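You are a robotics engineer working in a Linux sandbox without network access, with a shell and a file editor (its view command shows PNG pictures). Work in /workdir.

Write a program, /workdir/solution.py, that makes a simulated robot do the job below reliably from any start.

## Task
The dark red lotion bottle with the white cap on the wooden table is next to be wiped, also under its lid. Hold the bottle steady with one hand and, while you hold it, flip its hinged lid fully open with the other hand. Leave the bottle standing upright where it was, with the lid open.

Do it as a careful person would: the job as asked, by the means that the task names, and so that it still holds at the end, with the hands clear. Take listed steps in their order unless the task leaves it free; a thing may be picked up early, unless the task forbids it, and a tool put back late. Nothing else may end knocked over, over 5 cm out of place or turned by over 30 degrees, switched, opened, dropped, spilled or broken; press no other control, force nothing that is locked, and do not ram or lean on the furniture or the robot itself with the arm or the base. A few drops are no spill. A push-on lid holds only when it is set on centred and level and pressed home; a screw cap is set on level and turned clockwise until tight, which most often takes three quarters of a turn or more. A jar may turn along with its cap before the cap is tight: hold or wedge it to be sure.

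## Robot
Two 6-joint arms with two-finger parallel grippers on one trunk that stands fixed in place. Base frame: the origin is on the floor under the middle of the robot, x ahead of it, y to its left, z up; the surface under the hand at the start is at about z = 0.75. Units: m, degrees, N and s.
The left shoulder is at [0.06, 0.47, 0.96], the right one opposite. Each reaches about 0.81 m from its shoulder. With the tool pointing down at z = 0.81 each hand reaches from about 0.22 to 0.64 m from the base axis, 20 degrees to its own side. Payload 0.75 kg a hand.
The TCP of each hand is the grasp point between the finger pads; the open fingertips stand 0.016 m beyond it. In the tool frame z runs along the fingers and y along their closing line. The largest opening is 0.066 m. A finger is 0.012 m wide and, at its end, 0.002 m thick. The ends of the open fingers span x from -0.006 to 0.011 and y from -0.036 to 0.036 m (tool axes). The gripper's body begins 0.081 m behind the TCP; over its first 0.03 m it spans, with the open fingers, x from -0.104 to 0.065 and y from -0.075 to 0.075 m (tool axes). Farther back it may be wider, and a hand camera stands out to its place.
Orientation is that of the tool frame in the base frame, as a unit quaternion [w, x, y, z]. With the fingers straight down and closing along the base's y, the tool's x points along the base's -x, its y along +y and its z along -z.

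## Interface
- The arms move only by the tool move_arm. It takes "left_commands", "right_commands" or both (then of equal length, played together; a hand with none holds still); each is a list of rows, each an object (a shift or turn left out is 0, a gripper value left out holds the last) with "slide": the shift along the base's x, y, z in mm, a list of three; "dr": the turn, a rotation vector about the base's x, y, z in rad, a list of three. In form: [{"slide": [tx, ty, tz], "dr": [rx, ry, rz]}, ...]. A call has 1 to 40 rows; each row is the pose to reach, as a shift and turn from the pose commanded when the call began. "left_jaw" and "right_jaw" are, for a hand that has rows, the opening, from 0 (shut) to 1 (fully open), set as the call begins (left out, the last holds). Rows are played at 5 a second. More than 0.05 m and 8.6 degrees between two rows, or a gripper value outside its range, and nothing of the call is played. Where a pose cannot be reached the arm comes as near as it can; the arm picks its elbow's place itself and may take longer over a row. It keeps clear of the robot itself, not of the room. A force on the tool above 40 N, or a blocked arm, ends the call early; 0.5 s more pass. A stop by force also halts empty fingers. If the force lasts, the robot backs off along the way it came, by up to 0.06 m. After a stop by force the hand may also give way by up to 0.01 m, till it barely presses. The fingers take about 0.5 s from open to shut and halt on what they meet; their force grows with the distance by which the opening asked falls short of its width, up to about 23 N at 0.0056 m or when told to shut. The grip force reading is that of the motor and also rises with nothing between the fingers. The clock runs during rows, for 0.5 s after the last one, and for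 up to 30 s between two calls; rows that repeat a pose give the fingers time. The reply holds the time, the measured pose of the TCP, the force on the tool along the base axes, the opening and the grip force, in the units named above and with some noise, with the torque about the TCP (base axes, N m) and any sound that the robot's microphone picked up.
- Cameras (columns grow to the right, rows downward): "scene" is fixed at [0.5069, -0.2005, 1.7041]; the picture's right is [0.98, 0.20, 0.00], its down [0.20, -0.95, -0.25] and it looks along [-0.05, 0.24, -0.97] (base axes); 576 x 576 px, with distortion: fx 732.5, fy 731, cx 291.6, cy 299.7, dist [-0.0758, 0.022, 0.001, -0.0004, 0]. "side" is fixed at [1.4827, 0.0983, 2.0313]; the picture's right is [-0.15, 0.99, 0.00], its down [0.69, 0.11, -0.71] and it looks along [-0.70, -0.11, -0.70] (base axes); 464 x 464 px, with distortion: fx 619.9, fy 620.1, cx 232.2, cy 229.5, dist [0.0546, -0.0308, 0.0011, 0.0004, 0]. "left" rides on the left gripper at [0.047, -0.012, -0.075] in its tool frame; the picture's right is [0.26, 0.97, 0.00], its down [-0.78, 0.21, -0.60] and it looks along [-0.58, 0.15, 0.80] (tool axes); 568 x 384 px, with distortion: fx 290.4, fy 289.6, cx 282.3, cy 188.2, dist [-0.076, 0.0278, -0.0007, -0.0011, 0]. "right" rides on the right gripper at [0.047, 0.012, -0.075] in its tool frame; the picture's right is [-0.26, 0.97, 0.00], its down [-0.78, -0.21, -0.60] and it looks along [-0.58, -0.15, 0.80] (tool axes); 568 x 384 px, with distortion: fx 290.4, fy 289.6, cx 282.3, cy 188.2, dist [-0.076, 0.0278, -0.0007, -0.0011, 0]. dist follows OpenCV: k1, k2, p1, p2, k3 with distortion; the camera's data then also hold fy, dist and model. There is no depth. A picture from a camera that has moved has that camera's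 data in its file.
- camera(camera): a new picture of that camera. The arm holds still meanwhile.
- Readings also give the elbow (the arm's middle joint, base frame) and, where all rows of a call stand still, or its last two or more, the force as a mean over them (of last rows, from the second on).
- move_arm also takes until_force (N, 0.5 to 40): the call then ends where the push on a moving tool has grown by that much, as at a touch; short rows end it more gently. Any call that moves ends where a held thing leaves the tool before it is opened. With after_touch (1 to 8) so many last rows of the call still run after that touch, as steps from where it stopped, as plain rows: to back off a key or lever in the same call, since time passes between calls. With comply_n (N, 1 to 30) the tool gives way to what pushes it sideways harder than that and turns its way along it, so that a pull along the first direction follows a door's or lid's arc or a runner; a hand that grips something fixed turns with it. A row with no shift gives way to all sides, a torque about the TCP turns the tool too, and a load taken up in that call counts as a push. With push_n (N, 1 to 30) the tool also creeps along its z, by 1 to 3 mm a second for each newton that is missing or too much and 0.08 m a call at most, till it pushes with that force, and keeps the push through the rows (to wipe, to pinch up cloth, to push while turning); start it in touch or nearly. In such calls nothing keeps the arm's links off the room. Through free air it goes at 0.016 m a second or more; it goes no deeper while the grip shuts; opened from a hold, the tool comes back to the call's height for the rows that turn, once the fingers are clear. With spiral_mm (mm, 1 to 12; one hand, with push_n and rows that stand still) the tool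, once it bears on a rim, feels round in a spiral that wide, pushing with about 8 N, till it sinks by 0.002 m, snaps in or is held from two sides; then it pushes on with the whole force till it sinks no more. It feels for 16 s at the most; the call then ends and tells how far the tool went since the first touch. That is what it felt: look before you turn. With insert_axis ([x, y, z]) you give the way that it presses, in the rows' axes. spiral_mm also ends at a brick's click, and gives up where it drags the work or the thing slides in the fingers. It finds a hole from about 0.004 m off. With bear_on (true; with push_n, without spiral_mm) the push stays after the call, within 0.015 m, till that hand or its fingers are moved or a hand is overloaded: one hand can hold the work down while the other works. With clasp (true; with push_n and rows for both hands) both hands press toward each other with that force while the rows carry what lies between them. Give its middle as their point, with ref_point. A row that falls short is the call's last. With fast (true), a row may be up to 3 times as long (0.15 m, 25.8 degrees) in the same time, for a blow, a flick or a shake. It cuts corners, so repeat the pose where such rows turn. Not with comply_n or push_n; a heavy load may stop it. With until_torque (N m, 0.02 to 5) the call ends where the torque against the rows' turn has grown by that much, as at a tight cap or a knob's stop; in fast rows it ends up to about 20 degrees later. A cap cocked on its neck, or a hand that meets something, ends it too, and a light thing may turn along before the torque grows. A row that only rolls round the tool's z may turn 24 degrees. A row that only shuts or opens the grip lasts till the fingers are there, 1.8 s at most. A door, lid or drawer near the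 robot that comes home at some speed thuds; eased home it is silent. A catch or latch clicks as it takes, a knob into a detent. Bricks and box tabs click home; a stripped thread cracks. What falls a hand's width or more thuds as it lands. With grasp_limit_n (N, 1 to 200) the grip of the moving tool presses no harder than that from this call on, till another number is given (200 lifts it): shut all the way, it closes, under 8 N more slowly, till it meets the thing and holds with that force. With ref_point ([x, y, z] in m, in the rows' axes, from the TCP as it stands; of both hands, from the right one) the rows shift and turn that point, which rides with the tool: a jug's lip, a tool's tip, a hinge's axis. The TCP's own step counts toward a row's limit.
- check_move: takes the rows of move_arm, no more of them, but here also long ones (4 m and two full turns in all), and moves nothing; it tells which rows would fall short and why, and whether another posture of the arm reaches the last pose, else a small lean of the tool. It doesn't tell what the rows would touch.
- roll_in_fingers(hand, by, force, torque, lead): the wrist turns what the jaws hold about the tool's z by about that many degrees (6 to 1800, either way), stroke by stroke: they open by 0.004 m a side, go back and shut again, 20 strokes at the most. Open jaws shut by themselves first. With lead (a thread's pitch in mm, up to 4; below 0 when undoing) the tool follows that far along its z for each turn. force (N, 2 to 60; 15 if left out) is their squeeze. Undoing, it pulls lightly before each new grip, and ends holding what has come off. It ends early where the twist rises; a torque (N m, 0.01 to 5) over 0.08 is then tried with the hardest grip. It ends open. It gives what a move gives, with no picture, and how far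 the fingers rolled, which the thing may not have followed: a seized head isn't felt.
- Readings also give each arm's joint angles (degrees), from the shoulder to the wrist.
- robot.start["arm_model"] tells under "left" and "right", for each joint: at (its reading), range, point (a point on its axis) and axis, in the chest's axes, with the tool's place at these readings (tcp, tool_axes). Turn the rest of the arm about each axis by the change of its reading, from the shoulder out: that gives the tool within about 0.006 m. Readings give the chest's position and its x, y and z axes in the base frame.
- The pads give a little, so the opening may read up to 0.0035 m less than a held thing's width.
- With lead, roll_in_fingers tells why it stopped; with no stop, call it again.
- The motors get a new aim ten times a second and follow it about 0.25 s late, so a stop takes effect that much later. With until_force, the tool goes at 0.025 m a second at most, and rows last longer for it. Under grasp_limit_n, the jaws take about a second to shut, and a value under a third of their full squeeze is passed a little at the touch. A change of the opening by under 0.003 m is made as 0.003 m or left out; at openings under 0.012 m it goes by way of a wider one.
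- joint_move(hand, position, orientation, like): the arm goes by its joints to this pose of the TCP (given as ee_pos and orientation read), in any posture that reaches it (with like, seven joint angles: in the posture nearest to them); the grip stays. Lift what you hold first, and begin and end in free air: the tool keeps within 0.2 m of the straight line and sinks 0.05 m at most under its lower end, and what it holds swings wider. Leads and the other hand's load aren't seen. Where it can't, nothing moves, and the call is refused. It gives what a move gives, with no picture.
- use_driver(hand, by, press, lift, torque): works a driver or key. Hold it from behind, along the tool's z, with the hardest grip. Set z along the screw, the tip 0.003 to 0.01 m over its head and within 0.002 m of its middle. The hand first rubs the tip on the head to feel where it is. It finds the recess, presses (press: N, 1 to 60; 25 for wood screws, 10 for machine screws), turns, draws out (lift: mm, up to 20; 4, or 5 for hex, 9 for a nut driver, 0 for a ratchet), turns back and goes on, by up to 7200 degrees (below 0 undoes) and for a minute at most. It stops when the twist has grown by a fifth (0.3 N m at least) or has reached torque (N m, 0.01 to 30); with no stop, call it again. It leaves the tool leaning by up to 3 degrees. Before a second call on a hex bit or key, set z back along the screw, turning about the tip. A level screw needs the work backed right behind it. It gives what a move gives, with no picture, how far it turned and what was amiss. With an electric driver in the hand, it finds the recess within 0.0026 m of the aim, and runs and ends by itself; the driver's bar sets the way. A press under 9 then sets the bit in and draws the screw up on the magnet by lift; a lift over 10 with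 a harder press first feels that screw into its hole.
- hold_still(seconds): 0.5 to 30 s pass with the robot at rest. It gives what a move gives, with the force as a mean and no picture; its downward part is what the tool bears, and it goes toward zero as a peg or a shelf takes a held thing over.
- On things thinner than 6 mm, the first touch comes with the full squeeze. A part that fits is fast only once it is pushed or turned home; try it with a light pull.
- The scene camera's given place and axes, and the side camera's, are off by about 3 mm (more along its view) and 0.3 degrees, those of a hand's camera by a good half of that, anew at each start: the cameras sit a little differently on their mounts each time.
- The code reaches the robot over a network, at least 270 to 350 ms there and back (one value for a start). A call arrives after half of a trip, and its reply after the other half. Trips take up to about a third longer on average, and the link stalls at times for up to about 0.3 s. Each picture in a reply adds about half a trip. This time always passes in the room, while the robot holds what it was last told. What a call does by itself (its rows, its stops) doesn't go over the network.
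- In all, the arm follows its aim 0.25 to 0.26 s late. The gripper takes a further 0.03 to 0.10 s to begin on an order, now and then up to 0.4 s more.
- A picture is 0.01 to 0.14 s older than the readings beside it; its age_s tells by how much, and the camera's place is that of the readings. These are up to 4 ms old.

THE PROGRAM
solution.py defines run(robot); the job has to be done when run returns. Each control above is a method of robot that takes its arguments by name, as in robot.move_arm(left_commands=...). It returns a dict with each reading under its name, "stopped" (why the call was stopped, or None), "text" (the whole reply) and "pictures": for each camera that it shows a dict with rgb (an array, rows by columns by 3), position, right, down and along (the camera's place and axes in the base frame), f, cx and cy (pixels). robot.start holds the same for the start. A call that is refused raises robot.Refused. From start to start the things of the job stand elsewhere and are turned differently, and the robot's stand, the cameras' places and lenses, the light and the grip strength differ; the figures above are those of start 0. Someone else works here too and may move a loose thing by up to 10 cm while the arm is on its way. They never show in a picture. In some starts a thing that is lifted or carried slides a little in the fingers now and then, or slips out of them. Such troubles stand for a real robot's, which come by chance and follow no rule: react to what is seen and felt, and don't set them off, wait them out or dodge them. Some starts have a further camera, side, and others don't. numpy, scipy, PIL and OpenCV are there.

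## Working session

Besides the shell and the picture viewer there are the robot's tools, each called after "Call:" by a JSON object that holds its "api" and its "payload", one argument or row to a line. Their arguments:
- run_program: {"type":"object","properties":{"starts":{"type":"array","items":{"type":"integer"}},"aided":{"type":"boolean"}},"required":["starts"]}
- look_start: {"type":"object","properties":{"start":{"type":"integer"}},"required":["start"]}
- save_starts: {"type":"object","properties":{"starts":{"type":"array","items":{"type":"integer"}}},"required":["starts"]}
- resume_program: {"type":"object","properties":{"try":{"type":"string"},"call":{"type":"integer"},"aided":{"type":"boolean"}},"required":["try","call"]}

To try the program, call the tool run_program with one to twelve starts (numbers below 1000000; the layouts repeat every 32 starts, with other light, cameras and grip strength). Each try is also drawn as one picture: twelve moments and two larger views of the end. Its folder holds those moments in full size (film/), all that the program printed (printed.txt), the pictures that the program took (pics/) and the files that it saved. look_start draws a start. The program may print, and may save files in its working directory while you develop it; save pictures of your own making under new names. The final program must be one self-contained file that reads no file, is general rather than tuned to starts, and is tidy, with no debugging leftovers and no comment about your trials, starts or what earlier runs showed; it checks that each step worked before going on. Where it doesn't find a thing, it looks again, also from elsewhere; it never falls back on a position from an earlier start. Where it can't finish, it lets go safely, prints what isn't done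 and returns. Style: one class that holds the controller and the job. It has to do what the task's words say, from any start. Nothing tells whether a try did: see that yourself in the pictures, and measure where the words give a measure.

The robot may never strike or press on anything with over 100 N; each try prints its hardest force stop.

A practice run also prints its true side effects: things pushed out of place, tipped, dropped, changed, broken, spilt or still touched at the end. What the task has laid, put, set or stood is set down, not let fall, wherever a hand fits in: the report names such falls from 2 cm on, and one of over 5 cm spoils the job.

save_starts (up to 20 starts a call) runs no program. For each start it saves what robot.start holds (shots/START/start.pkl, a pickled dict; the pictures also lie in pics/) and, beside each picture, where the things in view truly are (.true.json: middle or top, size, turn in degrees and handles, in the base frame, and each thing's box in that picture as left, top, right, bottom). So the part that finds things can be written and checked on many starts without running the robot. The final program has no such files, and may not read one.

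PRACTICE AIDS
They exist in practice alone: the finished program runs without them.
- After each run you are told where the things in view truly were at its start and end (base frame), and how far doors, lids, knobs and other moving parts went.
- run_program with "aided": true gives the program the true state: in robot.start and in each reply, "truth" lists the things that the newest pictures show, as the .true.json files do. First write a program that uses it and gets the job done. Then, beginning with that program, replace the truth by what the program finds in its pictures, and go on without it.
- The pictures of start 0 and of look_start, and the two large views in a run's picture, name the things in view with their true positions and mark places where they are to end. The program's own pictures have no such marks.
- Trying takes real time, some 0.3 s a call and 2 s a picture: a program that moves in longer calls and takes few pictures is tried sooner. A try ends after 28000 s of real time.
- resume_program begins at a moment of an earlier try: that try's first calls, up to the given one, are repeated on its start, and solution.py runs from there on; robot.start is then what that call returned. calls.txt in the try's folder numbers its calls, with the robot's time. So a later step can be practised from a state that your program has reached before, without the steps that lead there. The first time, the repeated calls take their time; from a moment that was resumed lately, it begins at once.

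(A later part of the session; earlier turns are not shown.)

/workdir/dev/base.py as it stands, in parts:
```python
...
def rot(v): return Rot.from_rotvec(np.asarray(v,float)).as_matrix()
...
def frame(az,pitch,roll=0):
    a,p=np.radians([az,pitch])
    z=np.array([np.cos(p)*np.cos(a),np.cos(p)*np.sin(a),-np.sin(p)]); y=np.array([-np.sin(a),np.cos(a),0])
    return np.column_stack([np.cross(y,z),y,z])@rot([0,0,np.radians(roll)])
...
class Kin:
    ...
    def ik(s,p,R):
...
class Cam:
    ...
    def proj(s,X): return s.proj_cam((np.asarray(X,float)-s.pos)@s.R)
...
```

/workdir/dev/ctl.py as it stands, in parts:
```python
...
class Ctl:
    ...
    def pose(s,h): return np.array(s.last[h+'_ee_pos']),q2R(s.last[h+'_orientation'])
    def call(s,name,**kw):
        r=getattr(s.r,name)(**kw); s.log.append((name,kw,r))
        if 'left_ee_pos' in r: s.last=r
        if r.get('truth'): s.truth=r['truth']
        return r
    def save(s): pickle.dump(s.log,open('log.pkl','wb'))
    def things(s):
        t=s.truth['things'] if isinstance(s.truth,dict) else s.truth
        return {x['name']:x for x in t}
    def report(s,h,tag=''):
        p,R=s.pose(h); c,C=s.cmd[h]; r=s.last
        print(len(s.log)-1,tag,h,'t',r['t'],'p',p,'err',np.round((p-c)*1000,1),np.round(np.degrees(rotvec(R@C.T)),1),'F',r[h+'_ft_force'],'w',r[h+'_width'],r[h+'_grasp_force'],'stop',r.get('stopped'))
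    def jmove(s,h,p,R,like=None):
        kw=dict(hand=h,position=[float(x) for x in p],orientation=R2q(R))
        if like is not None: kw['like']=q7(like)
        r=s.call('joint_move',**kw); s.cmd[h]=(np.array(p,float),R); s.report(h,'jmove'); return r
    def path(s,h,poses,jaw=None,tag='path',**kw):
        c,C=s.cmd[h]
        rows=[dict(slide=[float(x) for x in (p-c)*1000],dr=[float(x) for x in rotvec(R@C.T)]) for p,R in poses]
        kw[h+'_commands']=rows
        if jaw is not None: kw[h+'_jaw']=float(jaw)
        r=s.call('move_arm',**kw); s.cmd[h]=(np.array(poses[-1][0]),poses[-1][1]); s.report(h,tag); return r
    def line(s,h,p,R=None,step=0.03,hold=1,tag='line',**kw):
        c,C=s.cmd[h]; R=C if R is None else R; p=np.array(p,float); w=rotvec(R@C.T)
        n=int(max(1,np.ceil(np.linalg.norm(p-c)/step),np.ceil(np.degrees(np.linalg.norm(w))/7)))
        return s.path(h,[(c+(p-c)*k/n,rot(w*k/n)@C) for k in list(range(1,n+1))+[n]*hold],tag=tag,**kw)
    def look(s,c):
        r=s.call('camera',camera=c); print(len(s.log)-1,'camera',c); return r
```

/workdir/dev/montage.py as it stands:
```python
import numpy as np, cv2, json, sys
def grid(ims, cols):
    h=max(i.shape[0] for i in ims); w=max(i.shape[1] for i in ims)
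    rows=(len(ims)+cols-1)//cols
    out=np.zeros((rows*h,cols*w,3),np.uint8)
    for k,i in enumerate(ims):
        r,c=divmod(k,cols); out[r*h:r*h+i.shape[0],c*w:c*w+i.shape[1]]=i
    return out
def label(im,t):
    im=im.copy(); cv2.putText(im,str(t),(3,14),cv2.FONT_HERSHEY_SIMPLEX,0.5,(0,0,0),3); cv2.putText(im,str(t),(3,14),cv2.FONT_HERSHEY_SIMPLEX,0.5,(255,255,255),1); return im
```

View /workdir/runs/003_start13/film.png

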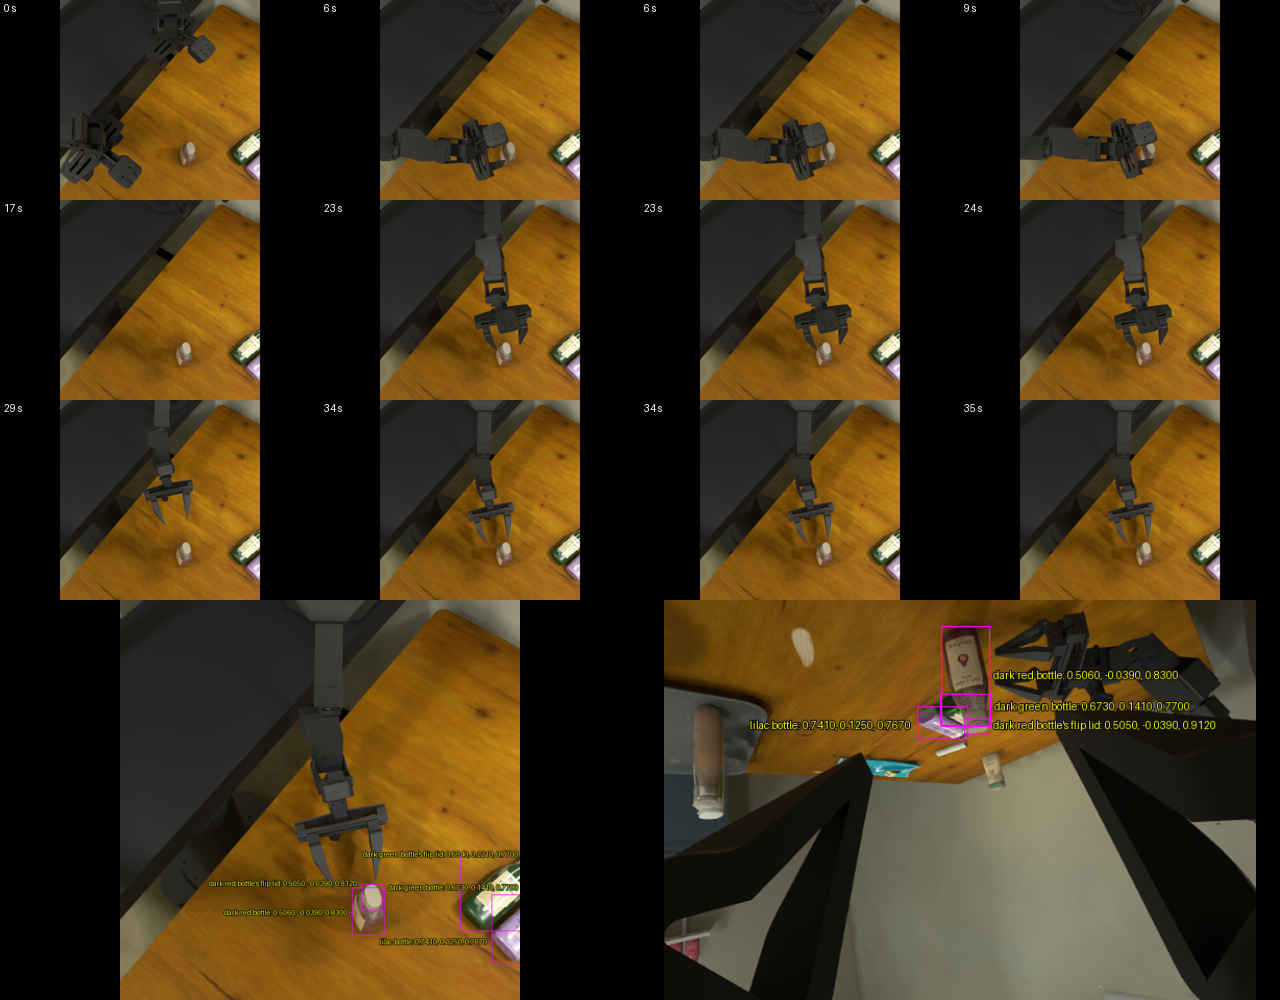

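```bash
cd /workdir; cat > dev/m3.py <<'EOF'
import sys; sys.path.insert(0,'dev')
from montage import *
import pickle
run=sys.argv[1]; cols=int(sys.argv[2]); sc=float(sys.argv[3]); idx=[int(a) for a in sys.argv[4:]]
log=pickle.load(open(run+'/log.pkl','rb'))
ims=[]
for i in idx:
    for c,p in log[i][2]['pictures'].items():
        im=p['rgb'][:,:,::-1]
        if c in('left','right'): im=im[::-1,::-1]
        ims.append(label(cv2.resize(im,None,fx=sc,fy=sc,interpolation=cv2.INTER_CUBIC if sc>1 else cv2.INTER_AREA),f'{i} {c}'))
cv2.imwrite('v/a.png',grid(ims,cols))
EOF
python3 dev/m3.py runs/003_start13 3 1 3 5 7 16 18 20 25 27 30
```

```text
(no output)
```

View /workdir/v/a.png

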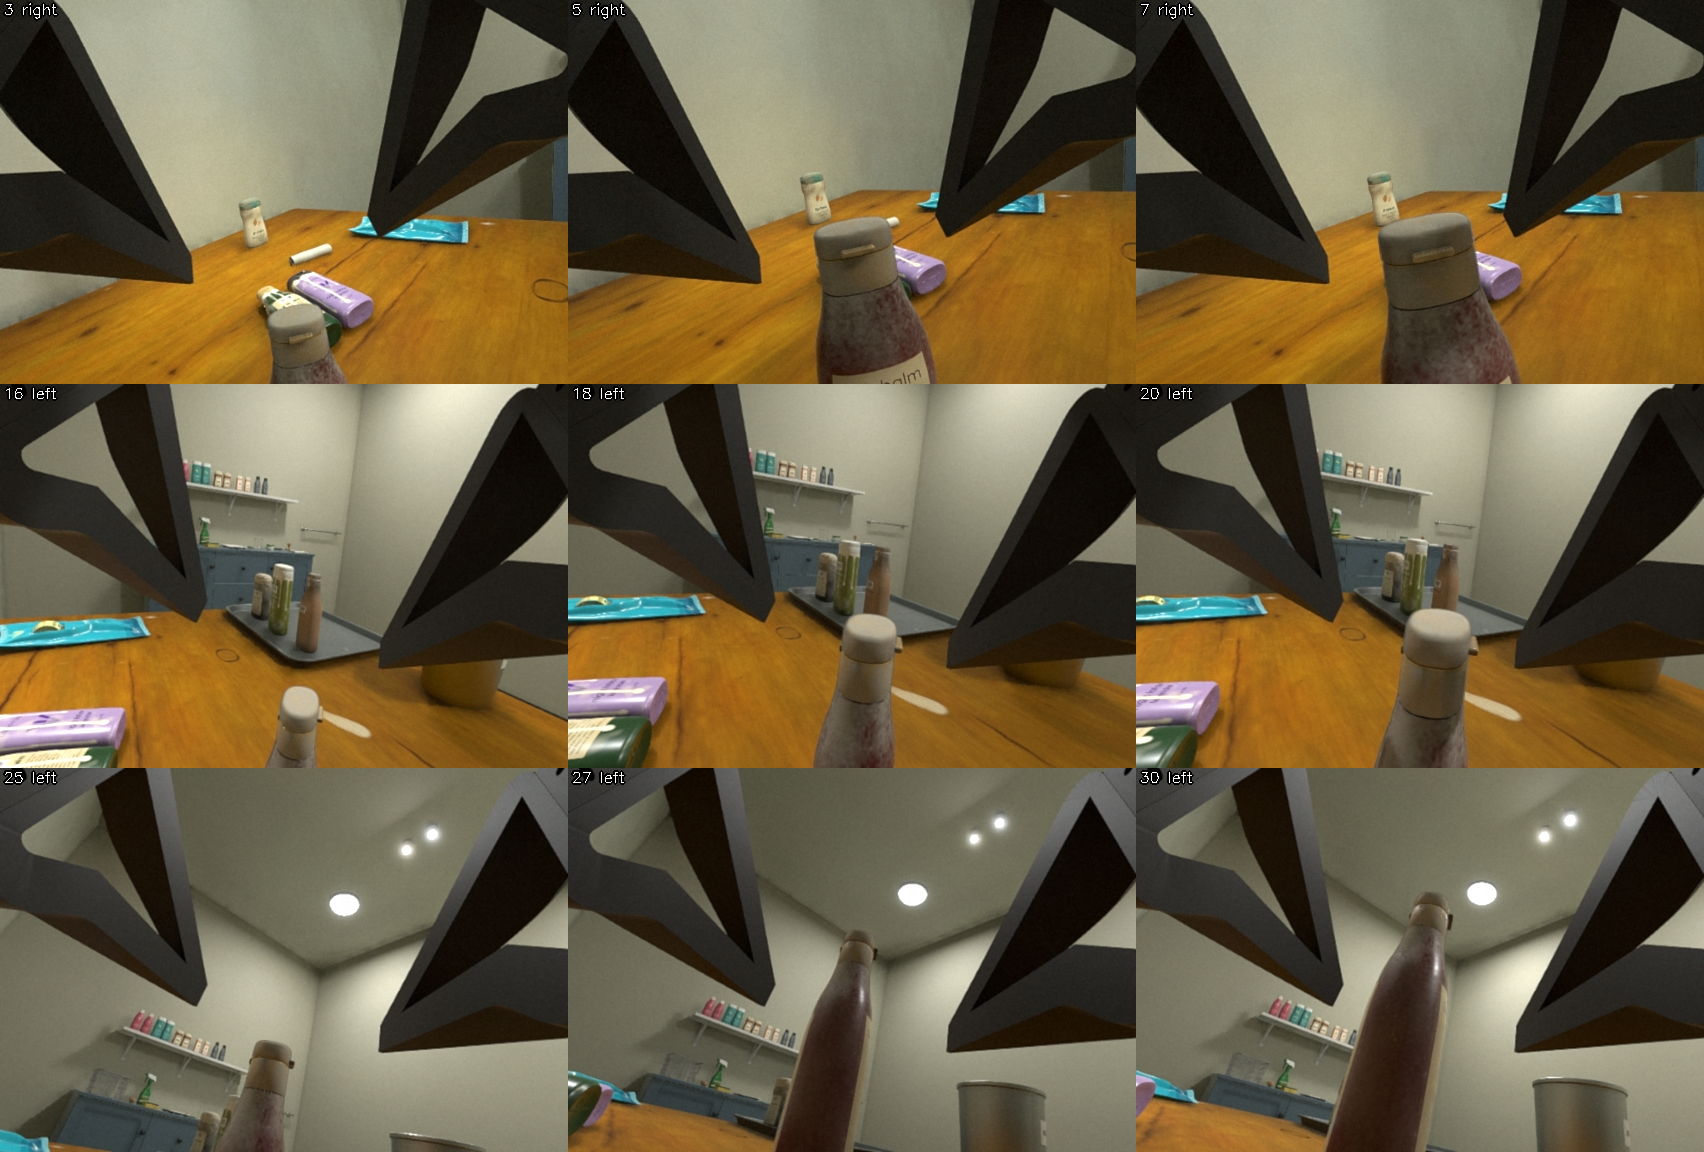

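```bash
cd /workdir; cat > dev/m4.py <<'EOF'
import sys; sys.path.insert(0,'dev')
from montage import *
import pickle
log=pickle.load(open('runs/003_start13/log.pkl','rb'))
def crop(i,x,y,r,sc):
    im=list(log[i][2]['pictures'].values())[0]['rgb'][::-1,::-1,::-1]
    return cv2.resize(im[y-r:y+r,x-r:x+r],None,fx=sc,fy=sc,interpolation=cv2.INTER_CUBIC)
cv2.imwrite('v/a.png',grid([crop(7,292,270,70,4),crop(20,302,285,70,4),crop(25,272,310,35,8)],3))
EOF
python3 dev/m4.py
```

```text
(no output)
```

View /workdir/v/a.png

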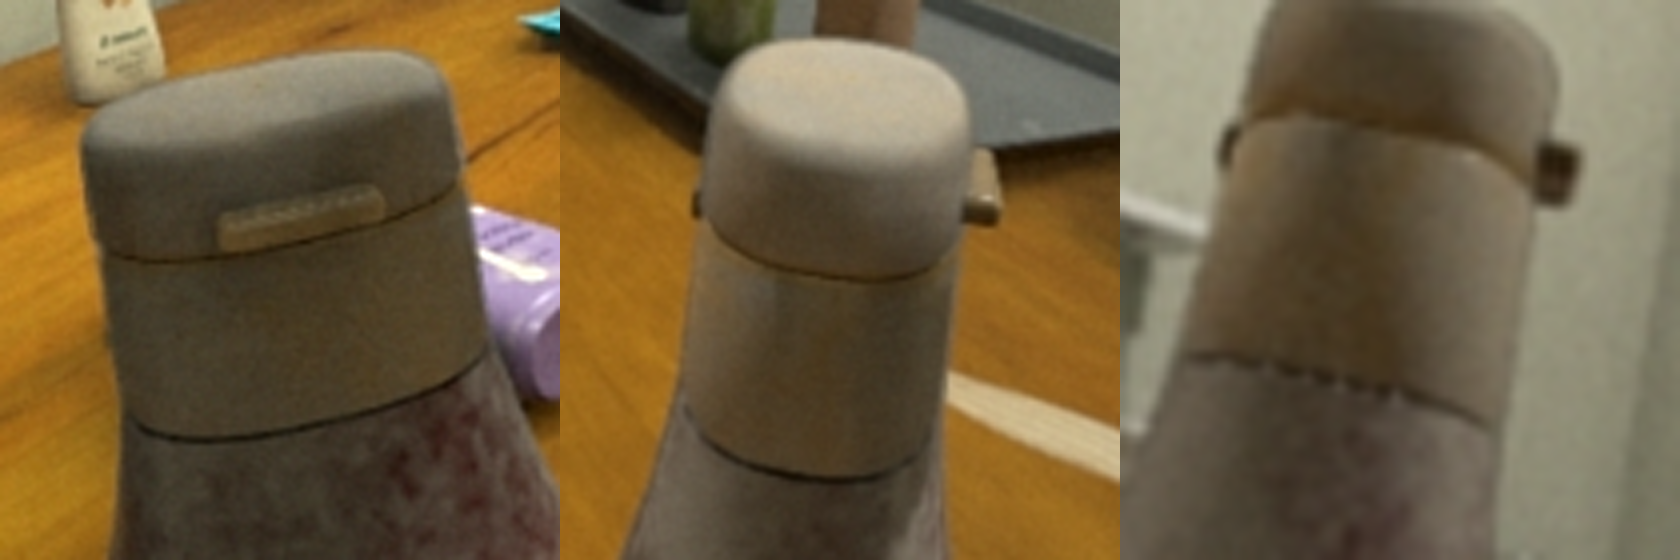

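```bash
cd /workdir; cat > dev/e2.py <<'EOF'
def run(robot):
    c=Ctl(robot)
    try:
        K={h:Kin(robot.start,h) for h in ('left','right')}
        def jerr(h):
            q=np.array(c.last[h+'_joint angles'])[Kin.J]
            near=lambda qs:min(qs,key=lambda x:np.abs(x-q).sum())
            qc=near(K[h].ik(*c.cmd[h])); qm=near(K[h].ik(*c.pose(h)))
            print('     q',np.round(qm,2),'e',np.round(qm-qc,2),'T',c.last[h+'_torque'])
            c.log[-1][2]['qc']=qc; c.log[-1][2]['qm']=qm
        def go(h,p,R):
            qs=K[h].ik(p,R); q=min(qs,key=lambda q:abs(q[3]))
            c.jmove(h,p,R,q); jerr(h)
        c.line('left',[0.3,0.3,1.1])
        h='right'
        R=frame(60,10); P=np.array([0.47,-0.15,0.93])
        go(h,P,R)
        for s in (2,5):
            c.call('hold_still',seconds=s); c.report(h); jerr(h)
        for dz in (5,10,15,20,25,30,35,40,35,30,25,20,15,10,5,0):
            c.line(h,P+[0,0,dz/1000]); jerr(h)
        for d in (5,10,15,20,15,10,5,0):
            c.line(h,P+R[:,2]*d/1000); jerr(h)
        for d in (2,4,6,10,8,6,4,0):
            c.line(h,P+R[:,1]*d/1000); jerr(h)
        c.line(h,P+[0,0,.03],hold=0); jerr(h)
        for s in (0.5,2,5):
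            c.call('hold_still',seconds=s); c.report(h); jerr(h)
    finally: c.save()
EOF
cat dev/base.py dev/ctl.py dev/e2.py > solution.py
```

```text
(no output)
```

Call:
{"api": "run_program", "payload": {
  "starts": [5],
  "aided": true
}}

```text
start 5: the program ran to its end; ended at 66 s after 40 calls; force stops 0; side effects: none; picture: runs/004_start5/film.png
truly, at the start (base frame, m): dark red bottle middle [0.522, 0.131, 0.83], turned -4.0 degrees; dark red bottle's flip lid middle [0.522, 0.131, 0.912], turned to -0.0 degrees (shut 0.0, open 150.0); dark green bottle middle [0.673, 0.191, 0.77], turned 166.0 degrees
truly, at the end (base frame, m): dark red bottle middle [0.522, 0.131, 0.83], turned -4.0 degrees; dark red bottle's flip lid middle [0.522, 0.131, 0.912], turned to -0.0 degrees (shut 0.0, open 150.0); dark green bottle middle [0.673, 0.191, 0.77], turned 166.0 degrees
truly, parts that move: dark red bottle's flip lid turns from 0 (shut) to 150 (open) degrees: -0 at the start, -0 to -0 on the way, -0 at the end
-0.04  0.07  0.18 -0.17] T [-0.34, 0.13, -0.04]
31 line right t 48.0 p [ 0.4649 -0.1486  0.9092] err [  0.1  -1.6 -20.8] [-1.2  2.  -0.2] F [12.1, 4.5, -10.9] w 0.0659 0.1 stop None
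     q [ 26.35  25.58 122.24 -43.24 -52.34  23.04] e [-0.14  2.36 -0.16 -0.05  0.25 -0.03] T [-0.23, 0.09, 0.01]
32 line right t 49.2 p [ 0.4622 -0.1476  0.9086] err [  0.9  -2.6 -21.4] [-1.3  2.1 -0.2] F [12.9, 5.4, -10.2] w 0.0659 0.0 stop None
     q [ 26.72  25.43 122.7  -42.64 -52.36  22.63] e [-0.32  2.46 -0.2  -0.22  0.2   0.06] T [-0.28, 0.1, -0.01]
33 line right t 50.5 p [ 0.4617 -0.1474  0.9088] err [ -1.4  -1.4 -21.2] [-1.3  2.  -0.1] F [7.0, 5.3, -9.3] w 0.0659 0.0 stop None
     q [ 26.74  25.39 122.74 -42.72 -52.41  22.56] e [-0.02  2.3   0.09  0.09  0.16 -0.26] T [-0.16, 0.07, -0.17]
34 line right t 51.7 p [ 0.4615 -0.1477  0.9088] err [ -3.3  -0.7 -21.2] [-1.4  2.   0. ] F [5.5, 5.0, -8.8] w 0.0659 0.1 stop None
     q [ 26.67  25.32 122.75 -43.02 -52.33  22.71] e [ 0.18  2.11  0.35  0.18  0.25 -0.36] T [-0.17, 0.1, -0.21]
35 line right t 53.0 p [ 0.4621 -0.1492  0.9089] err [ -4.4  -1.2 -21.1] [-1.3  2.2 -0.1] F [0.5, 1.5, -8.2] w 0.0659 0.0 stop None
     q [ 26.4   25.3  122.8  -43.27 -52.45  22.99] e [ 0.2   1.96  0.65  0.31  0.15 -0.34] T [-0.11, 0.05, -0.13]
36 line right t 54.2 p [ 0.4645 -0.1514  0.9094] err [ -5.5  -1.4 -20.6] [-1.4  2.2  0.1] F [-5.6, -1.0, -6.8] w 0.0659 0.1 stop None
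     q [ 25.83  25.34 122.46 -44.28 -52.46  23.55] e [ 0.17  1.75  0.82  0.07  0.17 -0.29] T [-0.17, 0.1, -0.21]
37 line right t 55.5 p [ 0.4659 -0.1512  0.9362] err [ -4.1  -1.2 -23.8] [-1.3  2.5 -0. ] F [-1.6, -0.5, -10.8] w 0.0659 0.1 stop None
     q [ 25.8   21.01 122.07 -47.03 -49.06  28.25] e [ 0.14  2.17  0.83  0.33 -0.02 -0.37] T [0.27, -0.08, 0.05]
38  right t 56.8 p [ 0.4662 -0.1513  0.937 ] err [ -3.8  -1.3 -23. ] [-1.3  2.5 -0. ] F [-0.9, -0.6, -10.2] w 0.0659 0.0 stop None
     q [ 25.76  20.91 122.01 -47.18 -48.96  28.42] e [ 0.11  2.07  0.77  0.18  0.07 -0.19] T [0.33, -0.09, 0.09]
39  right t 59.6 p [ 0.4667 -0.1509  0.9388] err [ -3.3  -0.9 -21.2] [-1.1  2.2 -0. ] F [0.5, 1.0, -10.1] w 0.0659 0.0 stop None
     q [ 25.78  20.82 121.9  -47.09 -49.07  28.31] e [ 0.12  1.99  0.66  0.27 -0.03 -0.3 ] T [0.25, -0.11, 0.08]
40  right t 65.5 p [ 0.4675 -0.1507  0.9405] err [ -2.5  -0.7 -19.5] [-1.1  2.   0.1] F [3.0, 1.1, -7.6] w 0.0659 0.1 stop None
     q [ 25.72  20.71 121.69 -47.37 -48.99  28.5 ] e [ 0.06  1.88  0.45 -0.01  0.05 -0.11] T [0.22, -0.08, 0.0]
```

```bash
cd /workdir; cat runs/*_start5/printed.txt | paste - - | sed 's/stop None//; s/right//; s/w 0.06.. 0..//' | cut -c1-260 | head -3;  python3 - <<'EOF'
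import pickle,glob,numpy as np
np.set_printoptions(precision=2,suppress=True,linewidth=170,floatmode='fixed',sign=' ')
log=pickle.load(open(glob.glob('/workdir/runs/*_start5/log.pkl')[0],'rb'))
for i,(n,kw,r) in enumerate(log):
    if 'qc' in r: print(i,n[:4],r['t'],np.array(r['right_ee_pos'])*1000,r['qm'],r['qm']-r['qc'],r['right_ft_force'])
EOF
```

```text
1 line left t 1.5 p [0.3016 0.2973 1.0941] err [ 1.6 -2.7 -5.9] [ 0.7  0.9 -0. ] F [0.1, -1.2, -9.5]  	2 jmove  t 5.5 p [ 0.4689 -0.149   0.9185] err [ -1.1   1.  -11.5] [-0.6  1.2 -0.1] F [7.4, 5.3, -1.6] w 0.0659 0.0 stop None
     q [ 25.95  24.87 121.62 -43.92 -52.4   23.64] e [ 0.29  1.27 -0.01  0.42  0.23 -0.2 ] T [-0.23, 0.2, -0.27]	3   t 8.4 p [ 0.4685 -0.1494  0.9182] err [ -1.5   0.6 -11.8] [-0.8  1.3 -0. ] F [6.1, 3.9, -1.2]  
     q [ 25.89  24.79 121.69 -44.16 -52.28  23.79] e [ 0.24  1.19  0.06  0.19  0.35 -0.05] T [-0.21, 0.22, -0.21]	4   t 14.2 p [ 0.4682 -0.15    0.9178] err [ -1.8   0.  -12.2] [-0.7  1.3 -0.1] F [3.1, 2.5, -1.4]  
2 join 5.5 [ 468.90 -149.00  918.50] [ 25.95  24.87 121.62 -43.92 -52.40  23.64] [ 0.29  1.27 -0.01  0.42  0.23 -0.20] [7.4, 5.3, -1.6]
3 hold 8.4 [ 468.50 -149.40  918.20] [ 25.89  24.79 121.69 -44.16 -52.28  23.79] [ 0.24  1.19  0.06  0.19  0.35 -0.05] [6.1, 3.9, -1.2]
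4 hold 14.2 [ 468.20 -150.00  917.80] [ 25.85  24.80 121.85 -44.03 -52.42  23.68] [ 0.20  1.20  0.21  0.32  0.21 -0.16] [3.1, 2.5, -1.4]
5 move 15.5 [ 467.20 -150.30  916.30] [ 25.79  24.71 121.89 -44.70 -52.00  24.41] [ 0.14  1.93  0.28  0.10  0.04 -0.18] [3.6, 3.2, -8.8]
6 move 16.7 [ 467.50 -150.60  918.20] [ 25.75  24.30 121.85 -45.07 -51.49  25.01] [ 0.10  2.33  0.28  0.21 -0.06 -0.34] [4.9, 3.8, -10.4]
7 move 18.0 [ 467.60 -150.80  922.40] [ 25.66  23.62 121.78 -45.76 -51.03  25.94] [ 0.00  2.44  0.27  0.00 -0.19 -0.20] [4.0, 3.4, -10.3]
8 move 19.2 [ 467.50 -150.80  927.10] [ 25.75  22.82 121.88 -45.81 -50.49  26.35] [ 0.09  2.44  0.44  0.47 -0.25 -0.59] [5.0, 3.5, -10.4]
9 move 20.5 [ 467.90 -151.00  930.90] [ 25.70  22.17 121.76 -46.43 -49.86  27.24] [ 0.04  2.57  0.41  0.38 -0.22 -0.52] [2.6, 0.5, -11.9]
10 move 21.8 [ 467.30 -151.00  937.40] [ 25.65  21.14 121.75 -47.29 -49.31  28.31] [-0.01  2.31  0.51  0.07 -0.27 -0.30] [5.6, 3.6, -10.6]
11 move 23.0 [ 466.90 -151.30  941.90] [ 25.65  20.36 121.82 -47.68 -48.82  28.85] [-0.00  2.29  0.70  0.25 -0.38 -0.62] [5.2, 1.9, -10.4]
12 move 24.3 [ 467.20 -151.40  945.30] [ 25.67  19.70 121.68 -48.29 -47.97  29.99] [ 0.02  2.37  0.70  0.24 -0.12 -0.38] [0.2, -0.1, -11.2]
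13 move 25.5 [ 467.60 -151.50  946.30] [ 25.63  19.72 121.68 -48.05 -48.28  29.43] [-0.03  1.65  0.56 -0.12  0.16 -0.05] [0.5, 0.0, -4.1]
14 move 26.8 [ 468.30 -151.30  949.20] [ 25.63  19.62 121.65 -47.58 -48.68  28.66] [-0.02  0.78  0.41 -0.21  0.36  0.04] [-1.1, -0.5, 1.6]
15 move 28.0 [ 468.80 -150.80  951.90] [ 25.69  19.68 121.69 -46.67 -49.50  27.57] [ 0.03  0.08  0.35  0.14  0.14 -0.20] [0.0, -0.3, 5.2]
16 move 29.3 [ 469.40 -150.80  947.40] [ 25.67  20.44 121.67 -46.17 -49.98  26.66] [ 0.02  0.06  0.24  0.11  0.25 -0.28] [1.3, 0.2, 7.2]
17 move 30.5 [ 468.90 -150.30  942.70] [ 25.71  21.21 121.73 -45.81 -50.64  26.03] [ 0.05  0.04  0.22 -0.04  0.20 -0.10] [2.7, 1.6, 6.6]
18 move 31.8 [ 469.10 -150.50  937.00] [ 25.68  22.10 121.77 -45.28 -51.23  25.23] [ 0.03  0.13  0.20 -0.01  0.21 -0.12] [-0.1, 1.0, 7.1]
19 move 33.0 [ 469.20 -150.70  933.70] [ 25.67  22.71 121.86 -44.74 -51.85  24.50] [ 0.01 -0.07  0.25  0.07  0.18 -0.09] [2.1, 1.9, 6.1]
20 move 34.2 [ 469.00 -150.60  927.60] [ 25.65  23.66 121.85 -44.42 -52.47  23.73] [-0.00  0.06  0.22 -0.07  0.16 -0.11] [2.5, 0.9, 6.7]
21 move 35.5 [ 468.80 -148.00  924.10] [ 26.06  24.18 121.58 -44.04 -52.19  23.82] [-0.05 -0.02  0.88 -0.03  0.02 -0.08] [-10.7, -7.6, 6.4]
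22 move 36.8 [ 471.60 -144.10  923.60] [ 26.44  24.76 120.61 -43.76 -51.82  23.70] [-0.12 -0.05  0.87 -0.07 -0.03 -0.26] [-10.8, -7.4, 4.2]
23 move 38.0 [ 473.80 -139.10  921.50] [ 26.96  25.59 119.59 -43.39 -51.50  23.96] [-0.03  0.17  0.81 -0.01 -0.14 -0.08] [-11.5, -7.9, 5.3]
24 move 39.3 [ 477.10 -135.40  921.00] [ 27.29  26.18 118.55 -43.13 -51.02  23.82] [-0.12  0.15  0.74 -0.04 -0.09 -0.30] [-9.8, -8.4, 5.5]
25 move 40.5 [ 476.80 -136.50  919.90] [ 27.20  26.24 118.77 -42.97 -51.19  23.68] [ 0.21  0.82 -0.01  0.41  0.17 -0.36] [5.2, 5.7, 0.9]
26 move 41.8 [ 473.70 -140.10  915.40] [ 26.88  26.22 119.65 -43.36 -51.46  23.82] [ 0.32  1.41 -0.10  0.32  0.33 -0.14] [7.5, 5.9, -3.1]
27 move 43.0 [ 470.00 -144.50  910.60] [ 26.49  26.24 120.76 -43.49 -52.08  23.63] [ 0.38  2.04  0.07  0.52  0.13 -0.27] [10.5, 5.6, -7.1]
28 move 44.3 [ 467.50 -149.00  909.10] [ 26.00  25.87 121.66 -44.02 -52.34  23.76] [ 0.35  2.28  0.03  0.33  0.29 -0.08] [11.8, 8.8, -9.7]
29 move 45.5 [ 467.00 -149.30  909.30] [ 26.01  25.73 121.79 -44.04 -52.26  23.64] [ 0.07  2.27 -0.10 -0.08  0.36  0.06] [12.1, 5.9, -9.7]
30 move 46.8 [ 466.30 -149.80  909.60] [ 26.08  25.62 122.11 -43.51 -52.42  23.16] [-0.12  2.28 -0.04  0.07  0.18 -0.17] [13.1, 4.6, -9.4]
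31 move 48.0 [ 464.90 -148.60  909.20] [ 26.35  25.58 122.24 -43.24 -52.34  23.04] [-0.14  2.36 -0.16 -0.05  0.25 -0.03] [12.1, 4.5, -10.9]
32 move 49.2 [ 462.20 -147.60  908.60] [ 26.72  25.43 122.70 -42.64 -52.36  22.63] [-0.32  2.46 -0.20 -0.22  0.20  0.06] [12.9, 5.4, -10.2]
33 move 50.5 [ 461.70 -147.40  908.80] [ 26.74  25.39 122.74 -42.72 -52.41  22.56] [-0.02  2.30  0.09  0.09  0.16 -0.26] [7.0, 5.3, -9.3]
34 move 51.7 [ 461.50 -147.70  908.80] [ 26.67  25.32 122.75 -43.02 -52.33  22.71] [ 0.18  2.11  0.35  0.18  0.25 -0.36] [5.5, 5.0, -8.8]
35 move 53.0 [ 462.10 -149.20  908.90] [ 26.40  25.30 122.80 -43.27 -52.45  22.99] [ 0.20  1.96  0.65  0.31  0.15 -0.34] [0.5, 1.5, -8.2]
36 move 54.2 [ 464.50 -151.40  909.40] [ 25.83  25.34 122.46 -44.28 -52.46  23.55] [ 0.17  1.75  0.82  0.07  0.17 -0.29] [-5.6, -1.0, -6.8]
37 move 55.5 [ 465.90 -151.20  936.20] [ 25.80  21.01 122.07 -47.03 -49.06  28.25] [ 0.14  2.17  0.83  0.33 -0.02 -0.37] [-1.6, -0.5, -10.8]
38 hold 56.8 [ 466.20 -151.30  937.00] [ 25.76  20.91 122.01 -47.18 -48.96  28.42] [ 0.11  2.07  0.77  0.18  0.07 -0.19] [-0.9, -0.6, -10.2]
39 hold 59.6 [ 466.70 -150.90  938.80] [ 25.78  20.82 121.90 -47.09 -49.07  28.31] [ 0.12  1.99  0.66  0.27 -0.03 -0.30] [0.5, 1.0, -10.1]
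40 hold 65.5 [ 467.50 -150.70  940.50] [ 25.72  20.71 121.69 -47.37 -48.99  28.50] [ 0.06  1.88  0.45 -0.01  0.05 -0.11] [3.0, 1.1, -7.6]
```

```bash
cd /workdir; cat > dev/e3.py <<'EOF'
def run(robot):
    c=Ctl(robot)
    try:
        b=c.things()['dark red bottle']; lid=np.array(b['centre']); lid[2]=0.912; yaw=b['yaw']
        K={h:Kin(robot.start,h) for h in ('left','right')}
        park={'left':[0.28,0.3,1.1],'right':[0.28,-0.3,1.1]}
        def go(h,p,R):
            qs=K[h].ik(p,R)
            if not qs: print('no ik'); return False
            q=min(qs,key=lambda q:abs(q[3]))
            try: c.jmove(h,p,R,q)
            except robot.Refused as e: print('refused',e); return False
            return True
        for h in ('left','right'): c.line(h,park[h])
        for h in ('left','right'):
            d=lid-K[h].S; rad=np.degrees(np.arctan2(d[1],d[0]))
            for daz in (0,-30,30):
                first=True
                for pitch,back,up in ((45,.13,.0),(45,.09,-.02),(45,.055,0.0),(20,.06,.01),(5,.06,.02),(5,.15,.02),(25,.15,-.02)):
                    R=frame(rad+daz,pitch); p=lid-R[:,2]*back+[0,0,up+.012]
                    if first: ok=go(h,p+[0,0,.03],R); first=not ok
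                    if first or not K[h].ik(p,R): continue
                    if pitch==20:
                        c.line(h,p-R[:,2]*.05+[0,0,.05],frame(rad+daz,45)); go(h,p-R[:,2]*.05+[0,0,.05],R)
                    c.line(h,p,R); c.look(h)
                c.line(h,c.cmd[h][0]+[0,0,.1])
            R=frame(rad,5); go(h,lid-R[:,2]*.12+[0,0,.15],R)
            for jaw in (1,.75,.5,.25,0,1):
                c.line(h,c.cmd[h][0],jaw=jaw,hold=4); c.look(h)
            go(h,np.array(park[h]),frame(0,90))
    finally: c.save()
EOF
cat dev/base.py dev/ctl.py dev/e3.py > solution.py
python3 - <<'EOF'
import json,numpy as np
o=[]
for s in range(32):
    t={x['name']:x for x in json.load(open(f'/workdir/shots/{s}/pics/000_scene.true.json'))['things']}
    b=t['dark red bottle']; l=t["dark red bottle's flip lid"]; a=np.radians(b['yaw']-90); d=np.array([np.cos(a),np.sin(a),0])
    o.append([(np.array(x)-b['centre'])@d for x in (l['pivot'],l['handles'][0],l['centre'])])
print(np.mean(o,0))
EOF
```

```text
[-0.01198826  0.0133319   0.        ]
```

Call:
{"api": "run_program", "payload": {
  "starts": [13,22],
  "aided": true
}}

```text
start 13: the program ran to its end; ended at 178 s after 138 calls; force stops 0; side effects: none; picture: runs/005_start13/film.png
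truly, at the start (base frame, m): dark red bottle middle [0.515, -0.031, 0.83], turned -38.0 degrees; dark red bottle's flip lid middle [0.515, -0.031, 0.912], turned to -0.0 degrees (shut 0.0, open 150.0); dark green bottle middle [0.673, 0.141, 0.77], turned 166.0 degrees
truly, at the end (base frame, m): dark red bottle middle [0.515, -0.031, 0.83], turned -38.0 degrees; dark red bottle's flip lid middle [0.515, -0.031, 0.912], turned to -0.0 degrees (shut 0.0, open 150.0)
truly, parts that move: dark red bottle's flip lid turns from 0 (shut) to 150 (open) degrees: -0 at the start, -0 to -0 on the way, -0 at the end; dark green bottle's flip lid turns from 0 (shut) to 150 (open) degrees: -0 at the start, -0 to -0 on the way, -0 at the end; lilac bottle's flip lid turns from 0 (shut) to 150 (open) degrees: -0 at the start, -0 to -0 on the way, -0 at the end
 camera right
110 line right t 140.5 p [ 0.4957 -0.0955  0.9631] err [-1.7 -3.3 -4.5] [-0.7  0.6  0.1] F [-5.0, -5.3, 2.9] w 0.0659 0.0 stop None
111 camera right
112 line right t 142.3 p [ 0.5022 -0.0726  0.9546] err [-2.1 -4.2 -8.3] [-0.8  1.   0.1] F [-16.0, -11.6, -1.2] w 0.0659 0.0 stop None
113 camera right
114 line right t 144.3 p [ 0.4896 -0.1291  0.9973] err [  3.1   1.3 -24.3] [-1.3  2.1 -0. ] F [17.1, 10.0, -1.4] w 0.0659 0.1 stop None
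115 jmove right t 146.3 p [ 0.4866 -0.1281  0.9981] err [  0.1   2.3 -23.5] [-1.5  2.2  0.7] F [17.0, 7.8, -5.1] w 0.0659 0.1 stop None
116 line right t 147.9 p [ 0.496  -0.0872  0.9484] err [-3.4 -2.  -6.1] [-0.5  1.   0.2] F [-14.3, -9.1, 3.4] w 0.0659 0.0 stop None
117 camera right
118 line right t 150.1 p [ 0.4978 -0.0869  0.9466] err [-0.7  1.6 -2.6] [-0.8  0.1  0. ] F [3.7, 2.8, 5.3] w 0.0659 0.1 stop None
119 camera right
120 line right t 152.3 p [ 0.4744 -0.175   0.9364] err [  0.6  -0.4 -20.7] [-1.   2.3 -0.2] F [14.2, 5.5, -10.4] w 0.0659 0.1 stop None
121 camera right
122 line right t 154.4 p [ 0.4747 -0.1645  0.942 ] err [ -2.8  -2.8 -25.4] [-1.   2.9  0.3] F [0.2, -1.6, -9.7] w 0.0659 0.1 stop None
123 camera right
124 line right t 156.7 p [ 0.4815 -0.1616  1.041 ] err [  4.    0.1 -26.4] [-1.3  2.6 -0.1] F [0.1, 0.6, -8.9] w 0.0659 0.0 stop None
125 jmove right t 159.3 p [ 0.4336 -0.1127  1.0519] err [  4.6   1.3 -20.6] [-1.8  2.  -0.4] F [12.0, 11.4, -3.0] w 0.0659 0.2 stop None
126 line right t 161.1 p [ 0.4332 -0.1127  1.052 ] err [  4.2   1.3 -20.5] [-1.8  2.  -0.4] F [10.4, 11.3, -3.4] w 0.0659 0.0 stop None
127 camera right
128 line right t 163.5 p [ 0.4323 -0.1125  1.0523] err [  3.3   1.5 -20.2] [-1.9  2.  -0.1] F [11.9, 9.6, -3.1] w 0.05 0.0 stop None
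129 camera right
130 line right t 165.9 p [ 0.4321 -0.1127  1.0525] err [  3.1   1.3 -20. ] [-1.8  2.2 -0.3] F [9.0, 6.4, -4.6] w 0.0331 0.0 stop None
131 camera right
132 line right t 168.3 p [ 0.4305 -0.1118  1.0527] err [  1.5   2.2 -19.8] [-1.9  1.7  0.2] F [7.5, 8.3, -4.7] w 0.0158 0.0 stop None
133 camera right
134 line right t 170.8 p [ 0.4304 -0.1119  1.0534] err [  1.4   2.1 -19.1] [-1.7  1.7  0.2] F [8.0, 9.9, -3.1] w 0.0 24.2 stop None
135 camera right
136 line right t 173.6 p [ 0.4303 -0.1119  1.0548] err [  1.3   2.1 -17.7] [-1.5  1.5  0.3] F [6.3, 8.4, -5.1] w 0.0659 0.0 stop None
137 camera right
138 jmove right t 177.5 p [ 0.2814 -0.2976  1.0876] err [  1.4   2.4 -12.4] [-1.4  1.7  0.3] F [2.1, 1.7, -8.7] w 0.0659 0.1 stop None

start 22: the program ran to its end; ended at 178 s after 138 calls; force stops 0; side effects: none; picture: runs/005_start22/film.png
truly, at the start (base frame, m): dark red bottle middle [0.518, 0.045, 0.83], turned 45.0 degrees; dark red bottle's flip lid middle [0.518, 0.045, 0.912], turned to -0.0 degrees (shut 0.0, open 150.0); dark green bottle middle [0.623, 0.141, 0.77], turned 166.0 degrees; dark green bottle's flip lid middle [0.644, 0.221, 0.77], turned to -0.0 degrees (shut 0.0, open 150.0); lilac bottle middle [0.691, 0.125, 0.767], turned -14.0 degrees; lilac bottle's flip lid middle [0.71, 0.198, 0.767], turned to -0.0 degrees (shut 0.0, open 150.0)
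truly, at the end (base frame, m): dark red bottle middle [0.518, 0.045, 0.83], turned 45.0 degrees; dark red bottle's flip lid middle [0.518, 0.045, 0.912], turned to -0.0 degrees (shut 0.0, open 150.0)
truly, parts that move: dark red bottle's flip lid turns from 0 (shut) to 150 (open) degrees: -0 at the start, -0 to -0 on the way, -0 at the end; dark green bottle's flip lid turns from 0 (shut) to 150 (open) degrees: -0 at the start, -0 to -0 on the way, -0 at the end; lilac bottle's flip lid turns from 0 (shut) to 150 (open) degrees: -0 at the start, -0 to -0 on the way, -0 at the end; beige bottle's flip lid turns from 0 (shut) to 150 (open) degrees: -0 at the start, -0 to -0 on the way, -0 at the end
 right
110 line right t 140.6 p [ 0.5042 -0.0211  0.9566] err [ -1.   -3.8 -11. ] [-1.1  1.1  0. ] F [-19.1, -14.7, -0.4] w 0.0661 0.0 stop None
111 camera right
112 line right t 142.3 p [0.5091 0.0036 0.9532] err [-1.1 -3.3 -9.7] [-0.8  0.8 -0.2] F [-21.6, -18.2, -3.0] w 0.0661 0.0 stop None
113 camera right
114 line right t 144.4 p [ 0.5011 -0.0524  0.9922] err [  4.    3.8 -29.4] [-1.8  2.1 -0.1] F [22.1, 16.3, 0.0] w 0.0661 0.0 stop None
115 jmove right t 146.4 p [ 0.4972 -0.0544  0.9927] err [  0.1   1.8 -28.9] [-1.6  2.3  0.5] F [19.1, 10.8, -4.3] w 0.0661 0.0 stop None
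116 line right t 148.0 p [ 0.5023 -0.0146  0.9434] err [ -4.3  -4.4 -11.1] [-0.9  1.2  0.3] F [-15.0, -11.9, 2.7] w 0.0661 0.0 stop None
117 camera right
118 line right t 150.1 p [ 0.5043 -0.013   0.9456] err [-1.6  0.5 -3.6] [-0.4  0.2  0.3] F [3.3, 3.5, 5.9] w 0.0661 0.1 stop None
119 camera right
120 line right t 152.4 p [ 0.4866 -0.102   0.9322] err [ -1.2  -0.6 -24.9] [-1.3  2.4  0. ] F [15.5, 8.2, -9.3] w 0.0661 0.0 stop None
121 camera right
122 line right t 154.5 p [ 0.4872 -0.0909  0.9365] err [ -3.4  -2.8 -30.9] [-1.6  3.  -0. ] F [-0.6, -2.4, -9.7] w 0.0661 0.2 stop None
123 camera right
124 line right t 156.8 p [ 0.4905 -0.0894  1.0364] err [ -0.1  -1.3 -31. ] [-1.8  2.9 -0.1] F [-0.9, 1.4, -9.6] w 0.0661 0.2 stop None
125 jmove right t 159.3 p [ 0.4429 -0.0427  1.0478] err [  4.3   1.6 -24.7] [-2.   1.9 -0.5] F [12.2, 13.9, -3.7] w 0.0661 0.1 stop None
126 line right t 161.1 p [ 0.4417 -0.0421  1.048 ] err [  3.1   2.2 -24.5] [-2.   1.8 -0.1] F [10.7, 12.4, -3.9] w 0.0661 0.0 stop None
127 camera right
128 line right t 163.6 p [ 0.4409 -0.042   1.0481] err [  2.3   2.3 -24.4] [-2.2  1.7 -0.1] F [6.9, 9.2, -6.2] w 0.05 0.1 stop None
129 camera right
130 line right t 166.1 p [ 0.4408 -0.0421  1.0496] err [  2.2   2.2 -22.9] [-1.9  1.4 -0.1] F [6.4, 7.4, -3.8] w 0.0329 0.0 stop None
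131 camera right
132 line right t 168.6 p [ 0.4405 -0.0423  1.0491] err [  1.9   2.  -23.4] [-1.9  1.8 -0.1] F [6.6, 9.0, -6.6] w 0.0171 0.1 stop None
133 camera right
134 line right t 171.2 p [ 0.4404 -0.0425  1.0495] err [  1.8   1.8 -23. ] [-1.9  1.8 -0.2] F [6.8, 5.6, -4.1] w 0.0 18.0 stop None
135 camera right
136 line right t 173.9 p [ 0.4403 -0.0426  1.0501] err [  1.7   1.7 -22.4] [-1.9  1.6 -0. ] F [4.4, 4.7, -5.4] w 0.0655 0.1 stop None
137 camera right
138 jmove right t 177.8 p [ 0.2813 -0.2979  1.0875] err [  1.3   2.1 -12.5] [-1.4  1.6  0.6] F [1.6, 1.1, -8.6] w 0.0655 0.0 stop None
```

```bash
cd /workdir; cat > dev/m5.py <<'EOF'
import sys; sys.path.insert(0,'dev')
from montage import *; from base import *
run=sys.argv[1]
log=pickle.load(open(run+'/log.pkl','rb'))
b=log[0][2]['truth'][0]
ims=[]
for i,(n,kw,r) in enumerate(log):
    if n=='camera' and (i<30 or 56<i<70 or 86<i<102):
        for c,p in r['pictures'].items():
            cam=Cam(p); im=p['rgb'][:,:,::-1].copy()
            t=np.linspace(0,2*np.pi,60)
            for z,a,bb in((.917,.016,.011),(.907,.017,.0115),(.892,.017,.0115),(.83,.03,.0195),(.75,.03,.0195)):
                P=np.column_stack([a*np.cos(t),bb*np.sin(t),0*t])@rot([0,0,np.radians(b['yaw'])]).T+[*b['centre'][:2],z]
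                cv2.polylines(im,[cam.proj(P).round().astype(np.int32)],True,(0,255,0),1)
            ims.append(label(cv2.resize(im[::-1,::-1],None,fx=.55,fy=.55,interpolation=cv2.INTER_AREA),f'{i} {c}'))
cv2.imwrite('v/a.png',grid(ims[:25],5))
EOF
python3 dev/m5.py runs/005_start13
```

```text
(no output)
```

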